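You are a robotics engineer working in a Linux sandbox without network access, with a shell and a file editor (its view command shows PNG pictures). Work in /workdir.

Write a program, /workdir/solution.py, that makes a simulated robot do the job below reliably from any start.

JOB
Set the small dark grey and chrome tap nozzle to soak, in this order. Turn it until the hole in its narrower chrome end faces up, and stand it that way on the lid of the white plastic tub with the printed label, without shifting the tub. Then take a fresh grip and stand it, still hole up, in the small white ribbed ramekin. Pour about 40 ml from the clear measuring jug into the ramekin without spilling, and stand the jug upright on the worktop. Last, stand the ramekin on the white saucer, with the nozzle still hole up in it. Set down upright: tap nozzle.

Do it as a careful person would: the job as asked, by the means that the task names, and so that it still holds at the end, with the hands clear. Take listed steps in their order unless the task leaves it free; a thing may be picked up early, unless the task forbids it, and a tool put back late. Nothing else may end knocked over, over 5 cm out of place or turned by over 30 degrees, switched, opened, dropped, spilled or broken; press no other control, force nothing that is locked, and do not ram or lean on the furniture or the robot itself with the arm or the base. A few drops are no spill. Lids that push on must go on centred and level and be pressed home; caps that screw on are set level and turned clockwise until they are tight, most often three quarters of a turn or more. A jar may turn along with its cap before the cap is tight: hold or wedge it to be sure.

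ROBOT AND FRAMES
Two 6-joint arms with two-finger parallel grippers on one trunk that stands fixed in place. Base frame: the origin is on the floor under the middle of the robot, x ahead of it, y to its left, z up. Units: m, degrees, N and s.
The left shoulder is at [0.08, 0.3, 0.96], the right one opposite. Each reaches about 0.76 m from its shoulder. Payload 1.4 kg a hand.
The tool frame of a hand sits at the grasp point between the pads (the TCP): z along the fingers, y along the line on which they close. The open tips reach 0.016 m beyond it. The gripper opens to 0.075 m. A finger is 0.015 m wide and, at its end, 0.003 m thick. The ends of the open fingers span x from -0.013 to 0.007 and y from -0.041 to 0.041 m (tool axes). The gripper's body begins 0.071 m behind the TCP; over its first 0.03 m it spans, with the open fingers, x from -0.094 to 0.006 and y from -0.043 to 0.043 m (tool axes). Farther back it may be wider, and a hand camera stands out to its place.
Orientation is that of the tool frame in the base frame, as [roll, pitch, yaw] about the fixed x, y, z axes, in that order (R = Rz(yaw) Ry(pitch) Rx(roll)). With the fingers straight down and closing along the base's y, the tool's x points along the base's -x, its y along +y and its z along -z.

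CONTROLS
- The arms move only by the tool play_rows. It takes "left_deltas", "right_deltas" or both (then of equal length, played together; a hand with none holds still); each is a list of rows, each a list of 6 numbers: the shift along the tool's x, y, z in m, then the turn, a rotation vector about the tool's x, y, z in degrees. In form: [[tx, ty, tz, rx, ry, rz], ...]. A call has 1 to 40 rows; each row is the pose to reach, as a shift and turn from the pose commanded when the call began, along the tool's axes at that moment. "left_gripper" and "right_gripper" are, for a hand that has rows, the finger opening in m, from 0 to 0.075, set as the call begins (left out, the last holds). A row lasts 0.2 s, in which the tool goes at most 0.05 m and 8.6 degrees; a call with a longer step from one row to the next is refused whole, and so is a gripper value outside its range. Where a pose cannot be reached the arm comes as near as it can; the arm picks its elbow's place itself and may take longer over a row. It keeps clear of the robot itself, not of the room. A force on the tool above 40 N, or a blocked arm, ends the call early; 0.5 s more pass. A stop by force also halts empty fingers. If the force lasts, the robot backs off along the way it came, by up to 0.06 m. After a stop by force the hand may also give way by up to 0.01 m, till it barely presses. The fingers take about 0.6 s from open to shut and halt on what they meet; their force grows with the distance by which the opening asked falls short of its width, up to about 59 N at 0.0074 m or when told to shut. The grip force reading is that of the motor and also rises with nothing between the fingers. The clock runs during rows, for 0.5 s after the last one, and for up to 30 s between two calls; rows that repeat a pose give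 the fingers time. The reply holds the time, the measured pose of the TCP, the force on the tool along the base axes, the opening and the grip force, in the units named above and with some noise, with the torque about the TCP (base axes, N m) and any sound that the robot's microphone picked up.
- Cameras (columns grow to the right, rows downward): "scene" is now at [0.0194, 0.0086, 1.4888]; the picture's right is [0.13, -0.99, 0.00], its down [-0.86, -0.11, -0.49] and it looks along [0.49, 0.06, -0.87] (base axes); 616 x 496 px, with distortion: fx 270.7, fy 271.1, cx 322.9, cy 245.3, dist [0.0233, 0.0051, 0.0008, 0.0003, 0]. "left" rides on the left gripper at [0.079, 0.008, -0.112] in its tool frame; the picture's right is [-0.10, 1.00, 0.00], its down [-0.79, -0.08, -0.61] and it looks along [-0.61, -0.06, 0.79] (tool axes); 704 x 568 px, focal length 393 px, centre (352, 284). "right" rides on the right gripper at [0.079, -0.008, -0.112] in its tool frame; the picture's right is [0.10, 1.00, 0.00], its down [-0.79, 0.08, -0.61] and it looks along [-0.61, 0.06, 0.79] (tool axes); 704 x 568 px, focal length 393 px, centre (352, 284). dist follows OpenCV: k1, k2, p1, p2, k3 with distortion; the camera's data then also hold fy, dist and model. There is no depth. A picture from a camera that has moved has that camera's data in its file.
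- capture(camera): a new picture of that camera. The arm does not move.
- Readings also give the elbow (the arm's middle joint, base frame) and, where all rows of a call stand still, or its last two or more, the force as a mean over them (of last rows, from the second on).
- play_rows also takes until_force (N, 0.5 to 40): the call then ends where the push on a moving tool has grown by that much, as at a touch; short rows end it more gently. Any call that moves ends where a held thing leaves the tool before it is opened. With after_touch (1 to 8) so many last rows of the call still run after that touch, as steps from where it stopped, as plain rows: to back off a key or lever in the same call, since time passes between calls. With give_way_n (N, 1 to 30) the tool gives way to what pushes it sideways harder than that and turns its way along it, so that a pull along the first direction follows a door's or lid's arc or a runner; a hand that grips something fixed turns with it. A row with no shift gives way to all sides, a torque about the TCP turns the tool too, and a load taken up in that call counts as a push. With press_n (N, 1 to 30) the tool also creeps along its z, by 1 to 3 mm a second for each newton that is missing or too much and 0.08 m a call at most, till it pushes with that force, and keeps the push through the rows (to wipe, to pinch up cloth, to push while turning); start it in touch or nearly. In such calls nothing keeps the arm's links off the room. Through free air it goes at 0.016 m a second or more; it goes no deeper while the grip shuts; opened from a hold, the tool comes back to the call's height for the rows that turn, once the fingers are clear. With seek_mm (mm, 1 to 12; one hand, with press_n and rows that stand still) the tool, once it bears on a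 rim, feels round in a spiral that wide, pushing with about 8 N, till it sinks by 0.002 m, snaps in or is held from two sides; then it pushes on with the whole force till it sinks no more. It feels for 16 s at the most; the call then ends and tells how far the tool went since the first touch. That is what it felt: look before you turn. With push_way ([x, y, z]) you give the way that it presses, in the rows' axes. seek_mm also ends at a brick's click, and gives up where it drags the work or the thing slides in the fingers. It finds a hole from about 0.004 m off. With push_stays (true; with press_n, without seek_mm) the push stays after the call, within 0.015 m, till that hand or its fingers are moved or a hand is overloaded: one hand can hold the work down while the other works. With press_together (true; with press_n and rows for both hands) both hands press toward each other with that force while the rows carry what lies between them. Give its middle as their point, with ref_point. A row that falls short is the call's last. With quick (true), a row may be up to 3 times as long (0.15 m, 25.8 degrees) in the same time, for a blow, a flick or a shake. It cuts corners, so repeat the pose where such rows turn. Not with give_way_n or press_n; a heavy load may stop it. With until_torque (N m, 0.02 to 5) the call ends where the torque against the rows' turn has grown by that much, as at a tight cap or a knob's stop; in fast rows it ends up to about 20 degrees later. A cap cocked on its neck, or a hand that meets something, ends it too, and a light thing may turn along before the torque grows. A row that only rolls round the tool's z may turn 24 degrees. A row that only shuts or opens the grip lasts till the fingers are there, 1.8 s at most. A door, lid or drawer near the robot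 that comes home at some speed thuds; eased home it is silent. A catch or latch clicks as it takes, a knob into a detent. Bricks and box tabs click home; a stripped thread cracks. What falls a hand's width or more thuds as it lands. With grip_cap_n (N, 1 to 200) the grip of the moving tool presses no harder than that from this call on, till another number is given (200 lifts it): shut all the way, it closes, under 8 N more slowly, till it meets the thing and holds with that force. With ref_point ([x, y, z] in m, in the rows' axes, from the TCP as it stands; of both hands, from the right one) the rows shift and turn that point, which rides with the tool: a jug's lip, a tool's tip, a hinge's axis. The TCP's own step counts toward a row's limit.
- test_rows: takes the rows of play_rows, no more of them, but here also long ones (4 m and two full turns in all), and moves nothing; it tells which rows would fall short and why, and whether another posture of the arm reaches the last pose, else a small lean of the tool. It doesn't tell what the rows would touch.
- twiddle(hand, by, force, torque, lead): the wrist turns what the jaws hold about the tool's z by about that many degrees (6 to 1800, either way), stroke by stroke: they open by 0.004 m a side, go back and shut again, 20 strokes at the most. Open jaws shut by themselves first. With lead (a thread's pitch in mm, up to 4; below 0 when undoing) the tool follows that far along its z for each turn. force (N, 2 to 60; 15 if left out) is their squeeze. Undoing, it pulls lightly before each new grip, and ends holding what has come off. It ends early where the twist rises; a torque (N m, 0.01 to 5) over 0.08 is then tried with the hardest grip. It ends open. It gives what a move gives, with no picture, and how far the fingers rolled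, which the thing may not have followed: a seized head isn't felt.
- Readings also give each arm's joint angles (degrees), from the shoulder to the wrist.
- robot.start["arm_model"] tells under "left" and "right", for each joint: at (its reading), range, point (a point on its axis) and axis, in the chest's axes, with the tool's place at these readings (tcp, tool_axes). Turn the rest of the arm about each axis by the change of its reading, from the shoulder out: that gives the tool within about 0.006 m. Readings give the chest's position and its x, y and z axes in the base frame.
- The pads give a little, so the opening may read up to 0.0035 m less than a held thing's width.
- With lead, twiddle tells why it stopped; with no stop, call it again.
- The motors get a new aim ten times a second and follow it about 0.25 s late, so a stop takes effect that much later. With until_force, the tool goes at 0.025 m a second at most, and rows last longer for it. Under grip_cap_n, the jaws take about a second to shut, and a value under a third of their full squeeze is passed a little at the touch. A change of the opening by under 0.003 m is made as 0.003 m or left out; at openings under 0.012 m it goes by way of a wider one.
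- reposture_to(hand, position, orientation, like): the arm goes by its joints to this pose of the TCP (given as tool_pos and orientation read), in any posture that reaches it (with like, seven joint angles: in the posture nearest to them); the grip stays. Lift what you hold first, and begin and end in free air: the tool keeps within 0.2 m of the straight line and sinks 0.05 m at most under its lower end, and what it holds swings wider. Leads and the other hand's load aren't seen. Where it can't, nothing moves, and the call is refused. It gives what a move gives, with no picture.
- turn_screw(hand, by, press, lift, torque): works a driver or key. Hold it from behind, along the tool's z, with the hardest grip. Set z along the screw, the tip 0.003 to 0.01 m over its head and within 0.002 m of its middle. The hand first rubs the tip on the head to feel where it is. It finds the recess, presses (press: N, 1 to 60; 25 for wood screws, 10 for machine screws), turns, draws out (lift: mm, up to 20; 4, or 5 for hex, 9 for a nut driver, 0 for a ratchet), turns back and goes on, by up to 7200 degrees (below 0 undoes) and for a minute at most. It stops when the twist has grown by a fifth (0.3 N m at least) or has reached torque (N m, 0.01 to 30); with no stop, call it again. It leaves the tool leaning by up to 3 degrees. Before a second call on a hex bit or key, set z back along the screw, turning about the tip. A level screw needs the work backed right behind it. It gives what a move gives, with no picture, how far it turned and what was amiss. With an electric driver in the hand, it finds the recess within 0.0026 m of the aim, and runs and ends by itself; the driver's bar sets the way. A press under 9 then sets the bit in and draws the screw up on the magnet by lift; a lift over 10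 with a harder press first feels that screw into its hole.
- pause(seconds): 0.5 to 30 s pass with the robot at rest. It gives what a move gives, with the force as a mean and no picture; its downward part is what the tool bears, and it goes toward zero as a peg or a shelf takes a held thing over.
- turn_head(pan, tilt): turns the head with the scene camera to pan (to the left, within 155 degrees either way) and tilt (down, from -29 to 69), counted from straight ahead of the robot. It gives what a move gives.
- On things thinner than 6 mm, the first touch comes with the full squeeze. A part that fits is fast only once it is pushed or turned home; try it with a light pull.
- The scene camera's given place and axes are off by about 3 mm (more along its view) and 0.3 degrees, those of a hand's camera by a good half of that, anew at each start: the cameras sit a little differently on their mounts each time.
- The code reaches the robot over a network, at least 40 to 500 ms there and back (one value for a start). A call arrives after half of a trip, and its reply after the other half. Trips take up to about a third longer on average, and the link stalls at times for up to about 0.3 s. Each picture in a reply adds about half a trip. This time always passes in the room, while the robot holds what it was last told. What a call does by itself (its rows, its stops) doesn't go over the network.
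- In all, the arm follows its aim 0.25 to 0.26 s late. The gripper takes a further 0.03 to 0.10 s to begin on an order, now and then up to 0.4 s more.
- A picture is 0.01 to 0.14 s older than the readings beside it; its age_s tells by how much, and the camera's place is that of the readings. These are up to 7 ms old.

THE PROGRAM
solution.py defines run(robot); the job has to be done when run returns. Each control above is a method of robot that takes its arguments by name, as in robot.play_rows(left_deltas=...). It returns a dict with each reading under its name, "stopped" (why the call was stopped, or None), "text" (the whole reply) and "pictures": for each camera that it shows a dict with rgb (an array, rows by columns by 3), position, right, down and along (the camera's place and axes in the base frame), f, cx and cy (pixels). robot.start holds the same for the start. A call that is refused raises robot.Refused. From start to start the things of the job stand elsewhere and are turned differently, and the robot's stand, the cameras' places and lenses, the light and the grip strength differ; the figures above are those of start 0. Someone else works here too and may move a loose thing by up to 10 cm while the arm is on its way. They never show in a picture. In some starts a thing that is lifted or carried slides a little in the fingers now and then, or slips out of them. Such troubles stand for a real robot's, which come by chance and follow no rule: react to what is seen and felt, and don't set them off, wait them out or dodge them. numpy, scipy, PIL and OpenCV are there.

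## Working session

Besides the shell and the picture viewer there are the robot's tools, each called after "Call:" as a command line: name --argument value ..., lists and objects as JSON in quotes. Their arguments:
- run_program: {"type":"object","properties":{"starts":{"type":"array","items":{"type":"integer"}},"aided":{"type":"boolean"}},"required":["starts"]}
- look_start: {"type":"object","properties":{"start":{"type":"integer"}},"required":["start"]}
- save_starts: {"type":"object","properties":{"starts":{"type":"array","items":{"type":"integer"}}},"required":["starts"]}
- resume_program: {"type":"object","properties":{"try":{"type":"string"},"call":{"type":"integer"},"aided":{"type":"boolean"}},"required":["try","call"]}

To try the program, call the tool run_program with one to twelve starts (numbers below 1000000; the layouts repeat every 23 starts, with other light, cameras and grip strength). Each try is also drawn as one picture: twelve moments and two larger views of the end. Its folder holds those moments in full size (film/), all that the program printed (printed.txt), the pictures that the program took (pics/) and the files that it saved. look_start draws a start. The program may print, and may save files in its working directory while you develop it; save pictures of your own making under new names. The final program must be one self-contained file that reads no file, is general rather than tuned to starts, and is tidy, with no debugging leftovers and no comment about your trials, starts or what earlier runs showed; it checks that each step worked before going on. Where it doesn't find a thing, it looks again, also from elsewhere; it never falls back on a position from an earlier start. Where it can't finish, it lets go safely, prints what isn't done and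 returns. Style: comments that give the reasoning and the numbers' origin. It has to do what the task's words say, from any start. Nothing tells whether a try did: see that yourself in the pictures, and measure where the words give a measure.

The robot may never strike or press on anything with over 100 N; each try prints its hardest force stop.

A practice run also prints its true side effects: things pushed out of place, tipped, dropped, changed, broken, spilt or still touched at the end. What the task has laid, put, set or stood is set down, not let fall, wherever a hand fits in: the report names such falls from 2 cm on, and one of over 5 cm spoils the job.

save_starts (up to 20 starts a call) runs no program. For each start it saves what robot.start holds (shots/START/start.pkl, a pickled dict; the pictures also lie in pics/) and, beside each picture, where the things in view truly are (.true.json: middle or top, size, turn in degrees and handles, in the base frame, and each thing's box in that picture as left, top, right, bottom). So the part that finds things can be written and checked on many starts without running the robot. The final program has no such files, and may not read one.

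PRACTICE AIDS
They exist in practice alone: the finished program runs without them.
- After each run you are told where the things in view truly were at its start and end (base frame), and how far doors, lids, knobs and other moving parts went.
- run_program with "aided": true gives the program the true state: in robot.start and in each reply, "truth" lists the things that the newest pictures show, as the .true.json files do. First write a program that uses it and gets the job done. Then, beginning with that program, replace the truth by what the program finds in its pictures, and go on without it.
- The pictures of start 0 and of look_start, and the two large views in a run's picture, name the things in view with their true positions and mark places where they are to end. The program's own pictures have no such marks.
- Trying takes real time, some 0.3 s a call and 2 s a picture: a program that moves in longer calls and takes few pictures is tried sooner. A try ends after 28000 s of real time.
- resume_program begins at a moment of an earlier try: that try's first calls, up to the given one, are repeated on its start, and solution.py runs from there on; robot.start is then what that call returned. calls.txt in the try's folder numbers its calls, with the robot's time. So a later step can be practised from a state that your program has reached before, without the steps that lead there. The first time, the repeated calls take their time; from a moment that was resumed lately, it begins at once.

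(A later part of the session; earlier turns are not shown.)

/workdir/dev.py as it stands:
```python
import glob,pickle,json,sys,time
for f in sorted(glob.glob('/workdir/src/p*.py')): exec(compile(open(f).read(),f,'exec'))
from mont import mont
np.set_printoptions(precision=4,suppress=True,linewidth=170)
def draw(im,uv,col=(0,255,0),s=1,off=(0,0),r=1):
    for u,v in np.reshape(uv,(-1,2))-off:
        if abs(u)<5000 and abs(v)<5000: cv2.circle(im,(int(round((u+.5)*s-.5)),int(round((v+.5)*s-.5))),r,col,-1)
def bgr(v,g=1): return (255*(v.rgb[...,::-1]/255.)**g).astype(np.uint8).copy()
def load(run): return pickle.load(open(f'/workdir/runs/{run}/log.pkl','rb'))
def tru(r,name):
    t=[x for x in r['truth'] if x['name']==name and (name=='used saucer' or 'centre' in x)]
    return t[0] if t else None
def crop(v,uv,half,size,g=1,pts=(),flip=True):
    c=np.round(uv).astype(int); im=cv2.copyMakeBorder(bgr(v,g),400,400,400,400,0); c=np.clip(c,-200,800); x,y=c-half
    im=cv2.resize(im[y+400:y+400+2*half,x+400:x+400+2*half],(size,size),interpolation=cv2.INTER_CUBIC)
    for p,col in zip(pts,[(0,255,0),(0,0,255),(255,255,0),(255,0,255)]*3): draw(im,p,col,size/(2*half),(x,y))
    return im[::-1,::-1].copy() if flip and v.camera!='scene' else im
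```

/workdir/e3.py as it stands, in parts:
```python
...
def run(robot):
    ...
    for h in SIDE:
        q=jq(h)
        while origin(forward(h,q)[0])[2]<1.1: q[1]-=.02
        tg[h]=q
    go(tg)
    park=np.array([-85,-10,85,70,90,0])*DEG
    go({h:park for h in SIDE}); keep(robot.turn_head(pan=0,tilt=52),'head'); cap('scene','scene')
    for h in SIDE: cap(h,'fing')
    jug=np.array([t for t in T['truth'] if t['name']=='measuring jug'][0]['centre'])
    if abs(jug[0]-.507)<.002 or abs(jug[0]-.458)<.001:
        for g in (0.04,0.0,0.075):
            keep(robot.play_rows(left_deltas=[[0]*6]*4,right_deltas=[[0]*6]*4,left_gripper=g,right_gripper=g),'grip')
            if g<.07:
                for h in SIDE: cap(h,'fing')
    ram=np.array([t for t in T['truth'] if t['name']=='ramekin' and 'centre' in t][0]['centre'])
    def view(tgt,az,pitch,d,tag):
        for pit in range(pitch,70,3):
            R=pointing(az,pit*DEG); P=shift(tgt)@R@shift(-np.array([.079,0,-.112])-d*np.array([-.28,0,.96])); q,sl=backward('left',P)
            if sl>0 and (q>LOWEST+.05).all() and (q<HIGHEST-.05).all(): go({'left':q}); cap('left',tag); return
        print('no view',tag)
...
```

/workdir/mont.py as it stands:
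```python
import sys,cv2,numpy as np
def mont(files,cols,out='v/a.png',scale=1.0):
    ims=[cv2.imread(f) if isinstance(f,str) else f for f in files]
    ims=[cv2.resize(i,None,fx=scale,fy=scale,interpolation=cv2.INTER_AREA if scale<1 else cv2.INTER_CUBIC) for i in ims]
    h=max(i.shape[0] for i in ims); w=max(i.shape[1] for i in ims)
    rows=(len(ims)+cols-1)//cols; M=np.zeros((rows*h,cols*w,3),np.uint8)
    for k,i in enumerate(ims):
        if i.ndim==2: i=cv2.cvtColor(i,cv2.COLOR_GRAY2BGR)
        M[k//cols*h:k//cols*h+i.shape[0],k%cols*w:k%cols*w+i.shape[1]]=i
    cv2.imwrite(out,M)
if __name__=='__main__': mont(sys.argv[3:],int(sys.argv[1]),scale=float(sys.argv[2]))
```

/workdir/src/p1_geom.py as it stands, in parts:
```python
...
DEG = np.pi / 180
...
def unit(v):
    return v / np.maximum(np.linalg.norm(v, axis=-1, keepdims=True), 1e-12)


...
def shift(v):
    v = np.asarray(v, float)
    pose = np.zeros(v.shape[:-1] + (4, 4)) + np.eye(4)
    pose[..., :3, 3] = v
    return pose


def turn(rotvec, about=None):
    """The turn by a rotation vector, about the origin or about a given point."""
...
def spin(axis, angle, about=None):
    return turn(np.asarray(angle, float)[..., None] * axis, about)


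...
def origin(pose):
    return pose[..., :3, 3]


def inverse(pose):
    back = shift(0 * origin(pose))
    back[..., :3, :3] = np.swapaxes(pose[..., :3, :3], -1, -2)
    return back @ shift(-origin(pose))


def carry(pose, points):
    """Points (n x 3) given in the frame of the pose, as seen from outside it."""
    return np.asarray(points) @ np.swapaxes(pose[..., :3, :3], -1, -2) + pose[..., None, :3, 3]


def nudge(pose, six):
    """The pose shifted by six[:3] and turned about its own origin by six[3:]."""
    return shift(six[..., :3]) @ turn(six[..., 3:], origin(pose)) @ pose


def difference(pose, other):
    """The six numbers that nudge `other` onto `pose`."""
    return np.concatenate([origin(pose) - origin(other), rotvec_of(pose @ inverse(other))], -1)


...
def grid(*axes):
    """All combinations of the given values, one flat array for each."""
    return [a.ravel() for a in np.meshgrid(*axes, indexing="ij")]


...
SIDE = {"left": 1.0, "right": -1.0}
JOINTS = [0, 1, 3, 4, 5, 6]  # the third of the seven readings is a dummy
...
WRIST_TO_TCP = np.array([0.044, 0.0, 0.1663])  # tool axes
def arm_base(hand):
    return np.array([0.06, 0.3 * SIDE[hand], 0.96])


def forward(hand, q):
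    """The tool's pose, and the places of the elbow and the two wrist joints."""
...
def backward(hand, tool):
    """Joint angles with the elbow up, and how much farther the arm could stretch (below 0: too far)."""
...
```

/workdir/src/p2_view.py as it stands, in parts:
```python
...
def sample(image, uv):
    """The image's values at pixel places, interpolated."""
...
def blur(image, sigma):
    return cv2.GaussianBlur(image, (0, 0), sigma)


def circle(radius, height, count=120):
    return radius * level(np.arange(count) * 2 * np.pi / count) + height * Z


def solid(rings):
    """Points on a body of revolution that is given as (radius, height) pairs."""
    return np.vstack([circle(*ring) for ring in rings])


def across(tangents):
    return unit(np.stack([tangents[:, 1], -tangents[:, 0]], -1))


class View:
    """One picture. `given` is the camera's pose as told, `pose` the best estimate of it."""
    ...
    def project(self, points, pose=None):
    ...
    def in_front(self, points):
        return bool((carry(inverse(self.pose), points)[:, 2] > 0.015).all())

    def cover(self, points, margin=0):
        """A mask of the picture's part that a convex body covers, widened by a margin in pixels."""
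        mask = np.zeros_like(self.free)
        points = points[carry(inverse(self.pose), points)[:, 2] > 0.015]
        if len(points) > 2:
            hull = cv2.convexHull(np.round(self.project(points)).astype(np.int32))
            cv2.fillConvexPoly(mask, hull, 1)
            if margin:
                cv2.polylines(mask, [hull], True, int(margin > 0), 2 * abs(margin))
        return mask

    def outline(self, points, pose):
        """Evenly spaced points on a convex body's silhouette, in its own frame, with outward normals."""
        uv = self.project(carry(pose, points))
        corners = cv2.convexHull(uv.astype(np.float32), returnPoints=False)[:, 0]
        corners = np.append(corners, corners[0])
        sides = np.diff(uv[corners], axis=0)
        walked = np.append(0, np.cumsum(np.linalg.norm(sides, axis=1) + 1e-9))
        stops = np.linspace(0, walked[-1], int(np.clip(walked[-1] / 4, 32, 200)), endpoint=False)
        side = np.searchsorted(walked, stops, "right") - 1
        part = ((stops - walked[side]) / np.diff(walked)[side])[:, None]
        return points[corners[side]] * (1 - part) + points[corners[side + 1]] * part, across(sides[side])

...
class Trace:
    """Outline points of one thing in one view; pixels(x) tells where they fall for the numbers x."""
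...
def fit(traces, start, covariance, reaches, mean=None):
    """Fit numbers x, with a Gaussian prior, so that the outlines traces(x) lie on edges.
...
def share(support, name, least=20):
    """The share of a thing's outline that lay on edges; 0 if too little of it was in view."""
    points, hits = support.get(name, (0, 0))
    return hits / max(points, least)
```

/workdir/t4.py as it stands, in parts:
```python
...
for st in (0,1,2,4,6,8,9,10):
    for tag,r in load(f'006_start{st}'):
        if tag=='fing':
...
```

View /workdir/v/a.png

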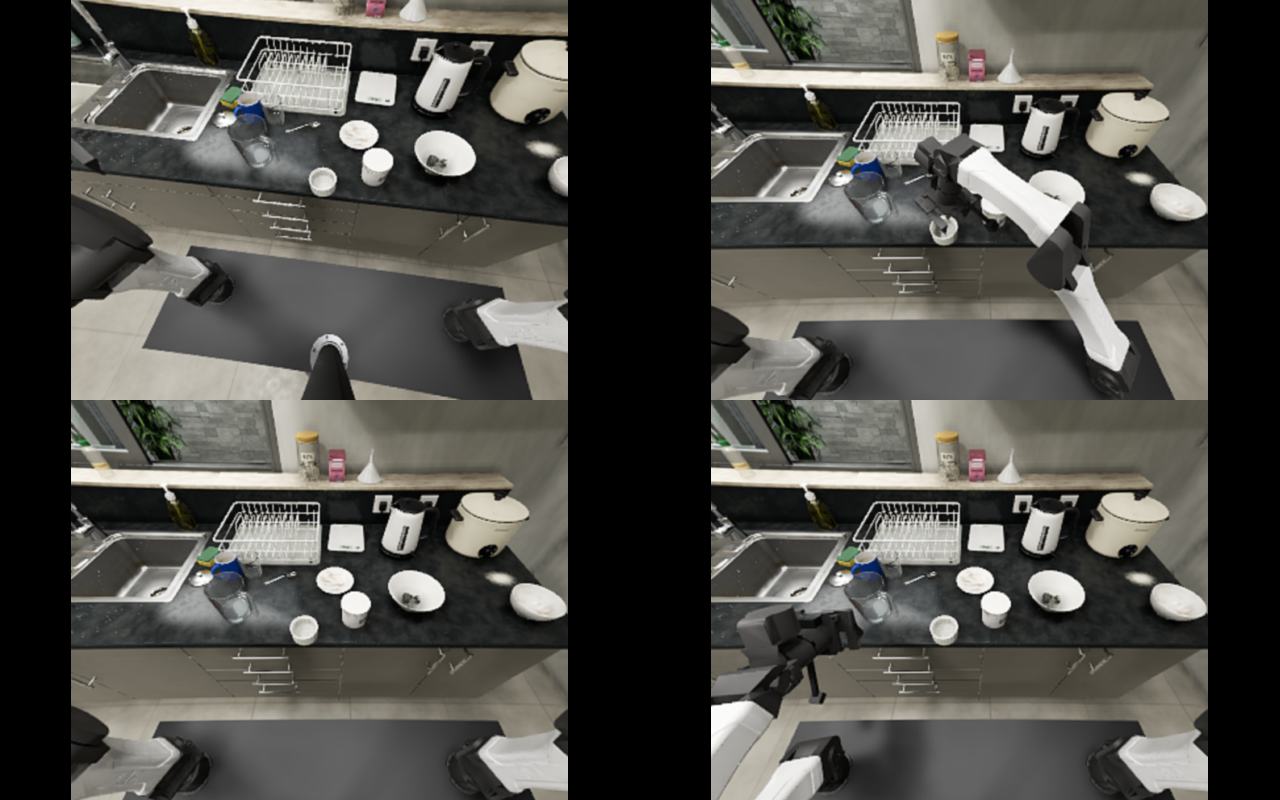

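```bash
cd /workdir && cat > src/p3_shapes.py <<'EOF'
# ---------------------------------------------------------------- shapes
# Sizes were measured by fitting outlines to close pictures of the things and of the hand.

WORKTOP = 0.85

# The white things, as (radius, height) rings of their silhouettes; the last ring is the top edge.
RINGS = {
    "bowl": [(0.0349, 0.0), (0.0603, 0.0318), (0.0949, 0.083), (0.0945, 0.0845)],
    "tub": [(0.0411, 0.0007), (0.0473, 0.0797), (0.0479, 0.0924), (0.0468, 0.0941)],
    "ramekin": [(0.0429, 0.0009), (0.0452, 0.0438), (0.0449, 0.0453)],
    "saucer": [(0.0752, 0.0183), (0.0747, 0.0195)],
}
BODIES = {name: solid(rings) for name, rings in RINGS.items()}

# A finger's corners in the tool frame, y counted outward from its pad: the outer edge from the
# tip to the shoulder, the inner edge from the tip to the root, and the tip's other corner.
FINGER = np.array([(0.0061, 0.0025, 0.0159), (0.0082, 0.0061, -0.0138), (0.0079, 0.0201, -0.0468),
                   (-0.005, 0.0, 0.0163), (-0.0263, 0.0003, -0.0098), (-0.0535, 0.0025, -0.0395),
                   (0.0052, 0.0, 0.016)])
FINGER_ROOT = np.array([(0.008, 0.0, -0.071), (0.008, 0.024, -0.071),
                        (-0.07, 0.0, -0.071), (-0.07, 0.024, -0.071)])
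PALM = np.stack(grid([-0.094, 0.004], [-0.062, 0.062], [-0.1, -0.064]), -1)
OPEN = 0.075


def finger(gap, side, corners=FINGER):
    return (corners + gap / 2 * Y) * [1, side, 1]


def hand_parts(gap):
    """The convex parts of a hand that its camera sees."""
    return [PALM] + [finger(gap, side, np.vstack([FINGER, FINGER_ROOT])) for side in (-1, 1)]


EOF
cat > src/p4_world.py <<'EOF'
# ---------------------------------------------------------------- where everything is
# The readings of an arm are off by degrees, but in an orderly way: each joint has an offset, the
# arm's foot and its camera sit a little askew. One Kalman filter holds these errors together with
# the places of the things, so that every picture of a white thing also tells where the hand is.

JOINT_SPREAD = np.array([1.0, 1.0, 1.0, 3.0, 1.5, 2.5]) * DEG
JOINT_PLAY = 0.12 * DEG  # how much an offset changes from one posture to the next
SEEN = 0.6  # the share of an outline that must lie on edges


def six(length, angle):
    return np.repeat([length, angle], 3)


class World:
    def __init__(self, mounts):
        self.mounts = mounts  # each hand camera's nominal pose in its tool frame
        spreads = {"scene": six(0.005, 0.4 * DEG)}
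        for hand in SIDE:
            spreads[hand, "joints"] = JOINT_SPREAD
            spreads[hand, "foot"] = six(0.008, 0.5 * DEG)
            spreads[hand, "camera"] = six(0.002, 0.2 * DEG)
        for name in list(RINGS) + ["jug"]:
            spreads[name] = np.array([0.1, 0.1, 1.0])  # x, y and the turn about the upright
        ends = np.cumsum([len(s) for s in spreads.values()])
        self.slot = {key: np.arange(end - len(s), end) for (key, s), end in zip(spreads.items(), ends)}
        self.x = np.zeros(ends[-1])
        self.covariance = np.diag(np.concatenate(list(spreads.values())) ** 2)
        self.floor = {}  # the height on which each thing stands; held and unfound things have none

    # ---- what the state means

    def foot(self, hand, x):
        return nudge(shift(arm_base(hand)), x[self.slot[hand, "foot"]]) @ shift(-arm_base(hand))

    def arm(self, hand, q, x=None):
        """The true pose of the tool, and the true places of the joints, at the readings q."""
        x = self.x if x is None else x
        tool, joints = forward(hand, q + x[self.slot[hand, "joints"]])
        return self.foot(hand, x) @ tool, carry(self.foot(hand, x), joints)

    def readings_for(self, hand, tool):
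        q, slack = backward(hand, inverse(self.foot(hand, self.x)) @ tool)
        return q - self.x[self.slot[hand, "joints"]], slack

    def mount(self, hand, x=None):
        return nudge(self.mounts[hand], (self.x if x is None else x)[self.slot[hand, "camera"]])

    def camera(self, view, x):
        if view.camera == "scene":
            return nudge(view.given, x[self.slot["scene"]])
        return self.arm(view.camera, view.q, x)[0] @ self.mount(view.camera, x)

    def standing(self, name, place):
        return shift([place[0], place[1], self.floor.get(name, WORKTOP)]) @ spin(Z, place[2])

    def pose(self, name):
        return self.standing(name, self.x[self.slot[name]])

    def where(self, name):
        return origin(self.pose(name))

    def put(self, name, place, floor=WORKTOP):
        """Start a thing's place anew, as good to about 2 cm."""
        slot = self.slot[name]
        self.x[slot[:len(place)]] = place
        self.covariance[slot] = self.covariance[:, slot] = 0
        self.covariance[slot, slot] = np.array([0.02, 0.02, 0.3]) ** 2
        self.floor[name] = floor

    def loosen(self, key, spread):
        self.covariance[self.slot[key], self.slot[key]] += spread ** 2

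    # ---- learning from pictures

    def expect(self, measure):
        """What the numbers measure(x) should be, how they depend on the state, and how sure that is."""
        mean = measure(self.x)
        slope = np.array([(measure(self.x + 1e-5 * e) - mean) / 1e-5 for e in np.eye(len(self.x))]).T
        return mean, slope, slope @ self.covariance @ slope.T + 1e-8 * np.eye(len(mean))

    def absorb(self, expected, fitted, certainty):
        mean, slope, spread = expected
        gain = self.covariance @ slope.T @ np.linalg.inv(spread)
        self.x = self.x + gain @ (fitted - mean)
        self.covariance = self.covariance - gain @ (spread - certainty) @ gain.T

    def see_fingers(self, view, gap):
        """Learn how a camera sits on its hand, from the open fingers before a plain ground."""
        hand = view.camera
        edges = []
        for side in (-1, 1):
            corners = finger(gap, side)
            for a, b, outward, count in ((0, 1, 1, 8), (1, 2, 1, 8), (3, 4, -1, 8), (4, 5, -1, 6), (6, 0, 1, 2)):
                edges.append((corners[a] + np.linspace(0.2, 0.8, count)[:, None] * (corners[b] - corners[a]),
                              outward * side))
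        points = np.vstack([line for line, _ in edges])
        normals = np.vstack([across(np.gradient(view.project(line, self.mounts[hand]), axis=0)) * sign
                             for line, sign in edges])
        trace = Trace("fingers", view, lambda z: view.project(points, nudge(self.mounts[hand], z)), normals, "dark")
        expected = self.expect(lambda x: x[self.slot[hand, "camera"]])
        z, certainty, support = fit(lambda z: [trace], expected[0], expected[2], (20, 14, 9, 5, 3, 3))
        if share(support, "fingers") > SEEN:
            self.absorb(expected, z, certainty)
        return share(support, "fingers")

    def traces(self, view, names, z):
        """The outlines of things for z = (the camera's nudge, then the place of each thing)."""
        camera = nudge(view.pose, z[:6])
        poses = {name: self.pose(name) for name in self.floor if name in RINGS}
        poses.update({name: self.standing(name, z[6 + 3 * k:9 + 3 * k]) for k, name in enumerate(names)})
        covers = {name: view.cover(carry(pose, BODIES[name][::4]), 4, camera) for name, pose in poses.items()}
        result = []
        for k, name in enumerate(names):
            points, normals = view.outline(BODIES[name], poses[name], camera)
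            uv = view.project(carry(poses[name], points), camera)
            clear = sample(view.free, uv) > 0
            for other, cover in covers.items():  # white before white shows no edge
                clear &= (other == name) | (sample(cover, uv) == 0)

            def pixels(z, k=k, name=name, points=points[clear]):
                return view.project(carry(self.standing(name, z[6 + 3 * k:9 + 3 * k]), points), nudge(view.pose, z[:6]))

            result.append(Trace(name, view, pixels, normals[clear], "light"))
        return result

    def in_view(self, view, name):
        top = carry(self.pose(name), circle(*RINGS[name][-1], 24))
        steep = unit(origin(view.pose) - top.mean(0))[2] > 0.2  # flatter views show a rim as a line
        return steep and view.in_front(top) and sample(view.free, view.project(top)).sum() >= 5

    def aim(self, view, names):
        """A first guess at a hand camera's nudge: the turn about the wrist that suits the edges best."""
        z = np.concatenate([np.zeros(6)] + [self.x[self.slot[name]] for name in names])
        smooth = blur(np.log(view.grey + 20), 3)
        slopes = np.dstack([np.gradient(smooth, axis=1), np.gradient(smooth, axis=0)])
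        slopes *= cv2.erode(view.free, np.ones((9, 9), np.uint8))[..., None]
        outlines = [view.outline(BODIES[name], self.pose(name)) for name in names]
        points = np.vstack([carry(self.pose(name), p[::3]) for name, (p, _) in zip(names, outlines)])
        normals = np.vstack([n[::3] for _, n in outlines])
        steps = np.arange(-8, 8.1, 1.0) * DEG
        turns = np.stack(grid(steps, steps, steps), -1)
        poses = turn(turns, origin(self.arm(view.camera, view.q)[0] @ shift(-WRIST_TO_TCP))) @ view.pose
        score = np.clip(-(sample(slopes, view.project(points, poses)) * normals).sum(-1), -0.06, 0.06).sum(-1)
        score *= np.exp(-0.5 * (turns ** 2).sum(1) / (12 * DEG) ** 2)
        return difference(poses[score.argmax()], view.pose)

    def see(self, view):
        """Learn from the white things in a picture. Returns how well each of those in view fitted."""
        if view.camera != "scene":
            self.loosen((view.camera, "joints"), JOINT_PLAY)
        view.pose = self.camera(view, self.x)
        names = [name for name in self.floor if name in RINGS and self.in_view(view, name)]
        if not names:
            return {}

        def measure(x):
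            return np.concatenate([difference(self.camera(view, x), view.pose)] + [x[self.slot[n]] for n in names])

        mean, _, spread = expected = self.expect(measure)
        z = mean.copy()
        if np.trace(spread[3:6, 3:6]) > (1.5 * DEG) ** 2:
            z[:6] = self.aim(view, names)
        z, certainty, support = fit(lambda z: self.traces(view, names, z), z, spread, (24, 14, 8, 4, 3, 3), mean)
        shares = {name: share(support, name) for name in names}
        if max(shares.values()) > SEEN:
            self.absorb(expected, z, certainty)
            view.pose = self.camera(view, self.x)
        return shares


EOF
python3 - <<'EOF'
import re
s=open('/workdir/src/p2_view.py').read()
s=s.replace('''    def cover(self, points, margin=0):''','''    def cover(self, points, margin=0, pose=None):''')
s=s.replace('''        points = points[carry(inverse(self.pose), points)[:, 2] > 0.015]
        if len(points) > 2:
            hull = cv2.convexHull(np.round(self.project(points)).astype(np.int32))''','''        pose = self.pose if pose is None else pose
        points = points[carry(inverse(pose), points)[:, 2] > 0.005]
        if len(points) > 2:
            hull = cv2.convexHull(np.round(self.project(points, pose)).astype(np.int32))''')
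s=s.replace('''    def outline(self, points, pose):''','''    def outline(self, points, pose, camera=None):''').replace('''uv = self.project(carry(pose, points))''','''uv = self.project(carry(pose, points), camera)''')
open('/workdir/src/p2_view.py','w').write(s)
EOF
cat >> dev.py <<'EOF'
NAMES={'bowl':'noodle bowl','tub':'tub lid','ramekin':'ramekin','saucer':'used saucer','jug':'measuring jug','nozzle':'tap nozzle'}
def tpos(r,n):
    t=tru(r,NAMES[n]) or (tru(r,'saucer') if n=='saucer' else None)
    return None if t is None else np.array(t.get('centre') or t['top'])
def readq(r,h): return np.array(r[h+'_joint angles'])[JOINTS]*DEG
def mkworld(r):
    return World({h:inverse(forward(h,readq(r,h))[0])@View(h,r['pictures'][h]).given for h in SIDE})
def mkview(W,r,mask=True):
    h=list(r['pictures'])[0]; v=View(h,r['pictures'][h])
    if h!='scene':
        v.q=readq(r,h); v.gap=r[h+'_finger_gap']
        if mask:
            for p in hand_parts(v.gap): v.free&=1-v.cover(p,5,W.mount(h))
    v.pose=W.camera(v,W.x)
    return v
EOF
cat > t6.py <<'EOF'
from dev import *
ims=[];out=[]
for st in (0,1,2,4,6,8,9,10):
    L=load(f'006_start{st}'); r0=L[0][1]; W=mkworld(r0); sc=[r for t,r in L if t=='scene'][0]
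    for n in RINGS: W.put(n,tpos(sc,n)[:2])
    for tag,r in L:
        t0=time.time()
        if tag=='fing' and r['left_finger_gap']>.07:
            v=mkview(W,r,False); print(st,tag,round(W.see_fingers(v,v.gap),2),end=' ')
        if tag in('scene','cal','jugA','jugB','jugC'):
            v=mkview(W,r); p0=v.pose; s=W.see(v); d=difference(v.pose,p0)
            print(st,tag,{k:round(x,2) for k,x in s.items()},(d[:3]*1e3).round(1),(d[3:]/DEG).round(1),round(time.time()-t0,1))
            if tag!='cal': out.append((st,tag,v,tru(sc,'measuring jug')))
            if st in(0,1) and tag!='scene':
                im=bgr(v); im[v.free==0]=im[v.free==0]//2+np.uint8([60,0,0])
                for t in W.traces(v,list(s),np.concatenate([np.zeros(6)]+[W.x[W.slot[n]] for n in s])): draw(im,t.pixels(np.concatenate([np.zeros(6)]+[W.x[W.slot[n]] for n in s])))
                ims.append(im[::-1,::-1])
    print('   err',{n:((W.where(n)-tpos(sc,n))[:2]*1e3).round(1) for n in RINGS})
mont(ims,4,scale=.65); pickle.dump(out,open('jugviews.pkl','wb'))
EOF
python3 t6.py
```

```text
Traceback (most recent call last):
  File "/workdir/t6.py", line 5, in <module>
    for n in RINGS: W.put(n,tpos(sc,n)[:2])
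                            ~~~~~~~~~~^^^^
TypeError: 'NoneType' object is not subscriptable
```

View /workdir/v/a.png

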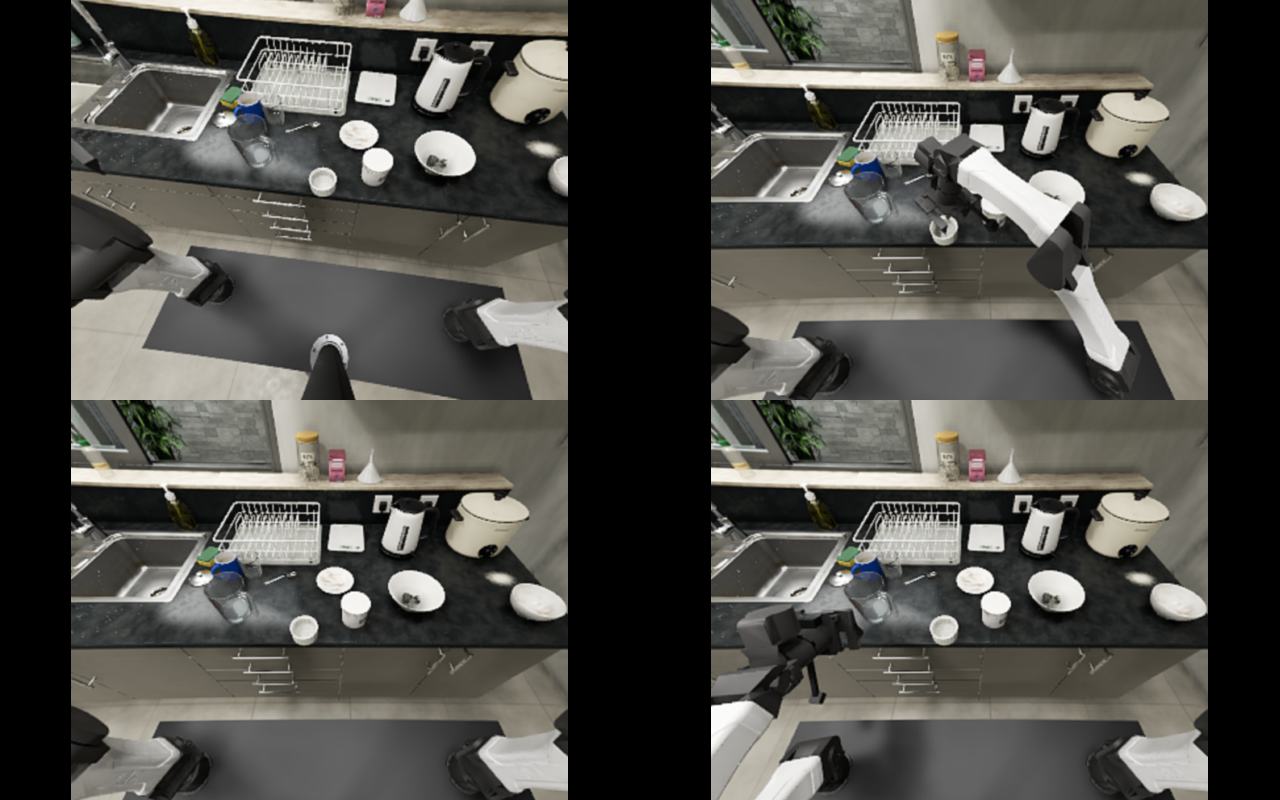

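```bash
cd /workdir && python3 - <<'EOF'
from dev import *
for st in (0,1,2):
    L=load(f'006_start{st}')
    for t,r in L[:5]: print(st,t,[(x['name'],'c' if 'centre' in x else 't') for x in r['truth']])
EOF
```

```text
0 start [('tap nozzle', 'c'), ('tub lid', 'c'), ('ramekin', 't'), ('measuring jug', 'c'), ('ramekin', 'c'), ('right worktop', 't'), ('used saucer', 't'), ('noodle bowl', 'c'), ('scouring paste tub', 'c'), ('top drawer', 'c'), ('teaspoon', 'c'), ('tumbler', 'c'), ('mug', 'c'), ('left food cupboard door', 'c')]
0 mv [('tap nozzle', 'c'), ('tub lid', 'c'), ('ramekin', 't'), ('measuring jug', 'c'), ('ramekin', 'c'), ('right worktop', 't'), ('used saucer', 't'), ('noodle bowl', 'c'), ('scouring paste tub', 'c')]
0 mv [('tap nozzle', 'c'), ('tub lid', 'c'), ('ramekin', 't'), ('measuring jug', 'c'), ('ramekin', 'c'), ('right worktop', 't'), ('used saucer', 't')]
0 head [('tap nozzle', 'c'), ('tub lid', 'c'), ('ramekin', 't'), ('measuring jug', 'c'), ('ramekin', 'c'), ('right worktop', 't'), ('used saucer', 't')]
0 scene [('tap nozzle', 'c'), ('tub lid', 'c'), ('ramekin', 't'), ('measuring jug', 'c'), ('ramekin', 'c'), ('right worktop', 't'), ('used saucer', 't')]
1 start [('tap nozzle', 'c'), ('tub lid', 'c'), ('ramekin', 't'), ('measuring jug', 'c'), ('ramekin', 'c'), ('right worktop', 't'), ('used saucer', 't'), ('noodle bowl', 'c'), ('scouring paste tub', 'c'), ('teaspoon', 'c'), ('top drawer', 'c'), ('left food cupboard door', 'c'), ('tumbler', 'c'), ('mug', 'c')]
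1 mv [('tap nozzle', 'c'), ('tub lid', 'c'), ('ramekin', 't'), ('measuring jug', 'c'), ('ramekin', 'c'), ('right worktop', 't'), ('used saucer', 't'), ('noodle bowl', 'c'), ('scouring paste tub', 'c')]
1 mv [('tap nozzle', 'c'), ('tub lid', 'c'), ('ramekin', 't'), ('measuring jug', 'c'), ('ramekin', 'c'), ('right worktop', 't'), ('used saucer', 't')]
1 head [('tap nozzle', 'c'), ('tub lid', 'c'), ('ramekin', 't'), ('measuring jug', 'c'), ('ramekin', 'c'), ('right worktop', 't'), ('used saucer', 't')]
1 scene [('tap nozzle', 'c'), ('tub lid', 'c'), ('ramekin', 't'), ('measuring jug', 'c'), ('ramekin', 'c'), ('right worktop', 't'), ('used saucer', 't')]
2 start [('tap nozzle', 'c'), ('tub lid', 'c'), ('ramekin', 't'), ('measuring jug', 'c'), ('ramekin', 'c'), ('right worktop', 't'), ('used saucer', 't'), ('noodle bowl', 'c'), ('scouring paste tub', 'c'), ('mug', 'c'), ('tumbler', 'c'), ('top drawer', 'c'), ('left food cupboard door', 'c'), ('teaspoon', 'c'), ('sink plug', 'c'), ('saucer', 'c')]
2 mv [('tap nozzle', 'c'), ('tub lid', 'c'), ('ramekin', 't'), ('measuring jug', 'c'), ('ramekin', 'c'), ('right worktop', 't'), ('used saucer', 't'), ('noodle bowl', 'c'), ('scouring paste tub', 'c')]
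2 mv [('tap nozzle', 'c'), ('tub lid', 'c'), ('ramekin', 't'), ('measuring jug', 'c'), ('ramekin', 'c'), ('right worktop', 't'), ('used saucer', 't')]
2 head [('tap nozzle', 'c'), ('tub lid', 'c'), ('ramekin', 't'), ('measuring jug', 'c'), ('ramekin', 'c'), ('right worktop', 't'), ('used saucer', 't')]
2 scene [('tap nozzle', 'c'), ('tub lid', 'c'), ('ramekin', 't'), ('measuring jug', 'c'), ('ramekin', 'c'), ('right worktop', 't'), ('used saucer', 't')]
```

```bash
cd /workdir && sed -i 's/tpos(sc,n)/tpos(r0,n)/g' t6.py && python3 t6.py
```

```text
0 scene {'bowl': 0.9, 'tub': 1.0, 'ramekin': 1.0, 'saucer': 1.0} [ 1.1 -0.9 -2.8] [-0.1  0.1 -0. ] 0.3
0 fing 0.89 0 fing 0.97 0 cal {'bowl': 0.92, 'tub': 0.95, 'ramekin': 1.0, 'saucer': 1.0} [-8.1 -4.6 -2.9] [-2.2 -2.8  0.7] 1.1
0 jugA {'bowl': 0.96, 'tub': 0.92, 'ramekin': 1.0, 'saucer': 0.96} [1.2 4.3 0.7] [ 0.6 -0.3 -0.1] 0.4
0 jugB {'ramekin': 1.0, 'saucer': 1.0} [0.1 0.1 0.3] [-0.  -0.2  0.1] 0.2
0 jugC {} [0. 0. 0.] [0. 0. 0.] 0.0
   err {'bowl': array([0.2, 2.6]), 'tub': array([1.2, 2.7]), 'ramekin': array([1.6, 2.6]), 'saucer': array([-0.1,  2.3])}
1 scene {'bowl': 0.89, 'tub': 1.0, 'ramekin': 1.0, 'saucer': 1.0} [ 0.5  0.5 -3.6] [0.1 0.3 0. ] 0.3
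1 fing 0.94 1 fing 0.98 1 cal {'bowl': 0.9, 'tub': 0.94, 'ramekin': 1.0, 'saucer': 1.0} [-0.9 -0.2 -1.6] [0.3 1.4 0.2] 0.7
1 jugA {'bowl': 0.67, 'tub': 0.7, 'ramekin': 1.0, 'saucer': 1.0} [-1.2 -2.9 -0.5] [-0.3 -0.5  0.1] 0.3
1 jugB {'tub': 0.95, 'ramekin': 1.0, 'saucer': 1.0} [ 0.3 -0.3  0.3] [-0.  -0.1  0.1] 0.1
1 jugC {'saucer': 1.0} [ 0.  -0.  -0.1] [ 0.   0.1 -0. ] 0.1
   err {'bowl': array([-3.2, -1. ]), 'tub': array([-3.5, -1.2]), 'ramekin': array([-3.6, -1.7]), 'saucer': array([-4.7, -1.4])}
2 scene {'bowl': 0.91, 'tub': 1.0, 'ramekin': 1.0, 'saucer': 1.0} [ 0.8  0.2 -1.1] [0.1 0.1 0. ] 0.2
2 fing 0.95 2 fing 0.98 2 cal {'bowl': 0.87, 'tub': 0.97, 'ramekin': 1.0, 'saucer': 1.0} [-4.7 -2.2 -0.4] [-0.3  1.2  0.8] 0.6
2 jugA {'bowl': 0.86, 'tub': 0.95, 'ramekin': 1.0, 'saucer': 1.0} [-0.1  1.7 -1.3] [-0.7 -0.4  0.1] 0.3
2 jugB {'tub': 0.87, 'ramekin': 1.0, 'saucer': 1.0} [-0.1  0.1  0.4] [-0.1 -0.   0.1] 0.2
2 jugC {} [0. 0. 0.] [0. 0. 0.] 0.0
   err {'bowl': array([-3.3,  0.7]), 'tub': array([-3.7,  0.1]), 'ramekin': array([-3.8, -0.7]), 'saucer': array([-6.4,  1.8])}
4 scene {'bowl': 0.92, 'tub': 1.0, 'ramekin': 1.0, 'saucer': 1.0} [-0.2  0.5 -2.5] [0.1 0.2 0. ] 0.2
4 fing 0.97 4 fing 0.97 4 cal {'bowl': 0.85, 'tub': 0.89, 'ramekin': 1.0, 'saucer': 1.0} [-2.  -2.6 -0.4] [-2.2 -0.7  0.6] 0.9
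4 jugA {'bowl': 0.97, 'tub': 0.92, 'ramekin': 1.0, 'saucer': 1.0} [-0.   1.3  1.5] [ 0.2 -0.5  0.1] 0.3
4 jugB {'ramekin': 1.0, 'saucer': 1.0} [-0.1 -0.1 -0. ] [-0.1 -0.1  0. ] 0.2
4 jugC {'ramekin': 1.0} [-0.1  0.2  0.6] [-0. -0. -0.] 0.1
   err {'bowl': array([ 1.5, -3.2]), 'tub': array([ 2. , -2.2]), 'ramekin': array([ 2.7, -2.3]), 'saucer': array([ 2.1, -2.7])}
6 scene {'bowl': 0.88, 'tub': 1.0, 'ramekin': 1.0, 'saucer': 1.0} [ 0.3 -0.2 -2.2] [ 0.   0.1 -0. ] 0.2
6 fing 0.97 6 fing 0.98 6 cal {'bowl': 0.94, 'tub': 0.92, 'ramekin': 1.0, 'saucer': 1.0} [0.8 3.  0.3] [ 3.2 -1.4 -2.7] 0.6
6 jugA {'bowl': 0.65, 'tub': 1.0, 'ramekin': 1.0, 'saucer': 1.0} [-0.   2.1 -1.3] [-0.1 -0.1 -0. ] 0.3
6 jugB {'ramekin': 1.0, 'saucer': 1.0} [-0.3  0.1  0.4] [-0.1 -0.2  0. ] 0.2
6 jugC {} [0. 0. 0.] [0. 0. 0.] 0.0
   err {'bowl': array([-0.2,  0.7]), 'tub': array([-0.7,  1.8]), 'ramekin': array([-1.2,  2.4]), 'saucer': array([-1.4,  2.4])}
8 scene {'bowl': 0.91, 'tub': 1.0, 'ramekin': 1.0, 'saucer': 1.0} [ 0.   0.1 -3.6] [0.1 0.3 0. ] 0.3
8 fing 0.95 8 fing 0.97 8 cal {'bowl': 0.88, 'tub': 0.93, 'ramekin': 1.0, 'saucer': 1.0} [ 1.8  2.3 -1.5] [ 3.1 -1.8 -1.7] 0.8
8 jugB {'saucer': 1.0} [-1.6 -3.   0. ] [-0.3 -0.1  0. ] 0.1
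   err {'bowl': array([-1.9,  0.9]), 'tub': array([-1.4,  1.4]), 'ramekin': array([-1.4,  1.4]), 'saucer': array([-2.3,  1.4])}
9 scene {'bowl': 1.0, 'tub': 1.0, 'ramekin': 1.0, 'saucer': 1.0} [ 0.2 -0.8 -0.1] [-0.  0. -0.] 0.1
9 fing 0.92 9 fing 0.97 9 cal {'bowl': 0.87, 'tub': 0.91, 'ramekin': 1.0, 'saucer': 1.0} [-0.1  7.6 -0.8] [-0.6  1.8 -2.2] 0.4
9 jugB {'bowl': 0.65, 'tub': 0.94, 'ramekin': 1.0, 'saucer': 1.0} [-2.3 -1.1 -0.1] [-0.1 -0.4 -0.5] 0.2
   err {'bowl': array([-2.7,  2.3]), 'tub': array([-2.5,  2.4]), 'ramekin': array([-2.5,  2.1]), 'saucer': array([-2.8,  1.9])}
10 scene {'bowl': 0.93, 'tub': 0.97, 'ramekin': 1.0, 'saucer': 1.0} [-0.9  0.7 -2.3] [0.1 0.3 0. ] 0.1
10 fing 0.95 10 fing 0.98 10 cal {'bowl': 0.9, 'tub': 0.92, 'ramekin': 1.0, 'saucer': 1.0} [ 1.8 -0.4 -1.2] [-0.7  1.4 -0.1] 0.4
10 jugA {'bowl': 0.88, 'tub': 0.91, 'ramekin': 1.0, 'saucer': 1.0} [-0.9 -0.8  1. ] [-0.7 -0.8  0. ] 0.2
10 jugB {'bowl': 0.86, 'tub': 0.89, 'ramekin': 1.0, 'saucer': 1.0} [-0.4  0.3  0.1] [-0.1  0.  -0. ] 0.2
10 jugC {'ramekin': 1.0, 'saucer': 1.0} [-0.2 -0.4 -0.1] [-0. -0. -0.] 0.1
   err {'bowl': array([ 1.1, -3.5]), 'tub': array([ 1.5, -2.3]), 'ramekin': array([ 1.6, -2.1]), 'saucer': array([ 2. , -3.1])}
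```

View /workdir/v/a.png

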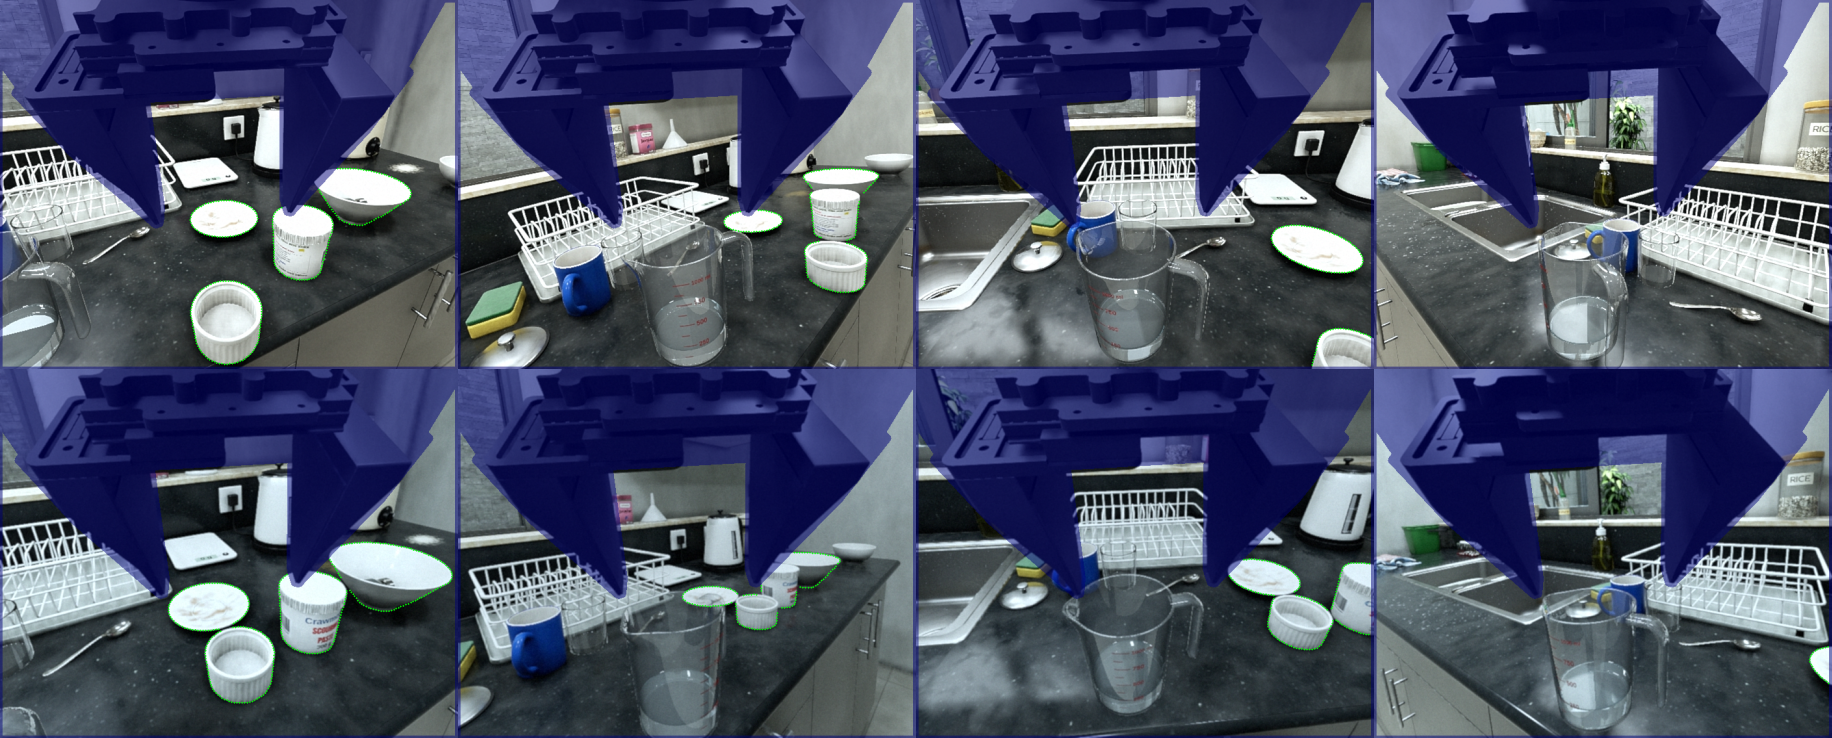

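```bash
cd /workdir && cat > t7.py <<'EOF'
from dev import *
V=pickle.load(open('jugviews.pkl','rb'))
ims=[]
for st,tag,v,t in V:
    if tag in('jugB','scene'):
        P=shift([*t['centre'][:2],0])@spin(Z,t['yaw']*DEG)
        a=np.arange(-.12,.12,.001); gx,gy=np.meshgrid(a,a); pts=np.stack([gx,-gy,0*gx+.994],-1).reshape(-1,3)
        im=sample(bgr(v,.8),v.project(carry(P,pts)).reshape(240,240,2)); cv2.drawMarker(im,(120,120),(0,255,0),0,8)
        ims.append((tag,st,im))
ims.sort(key=lambda a:a[:2]); mont([i[2] for i in ims],8,scale=1)
im=cv2.imread('v/a.png')
side=[]
for st,tag,v,t in V:
    if (st,tag) in((0,'jugA'),(1,'jugB'),(1,'jugC'),(4,'jugA'),(6,'jugB'),(2,'jugA'),(10,'jugA'),(10,'jugC')):
        c=v.project(np.array([t['centre']]))[0]; side.append(crop(v,c,150,480,.8))
mont(side,4,'v/b.png'); cv2.imwrite('v/a.png',np.vstack([im,cv2.imread('v/b.png')]))
EOF
python3 t7.py
```

```text
(no output)
```

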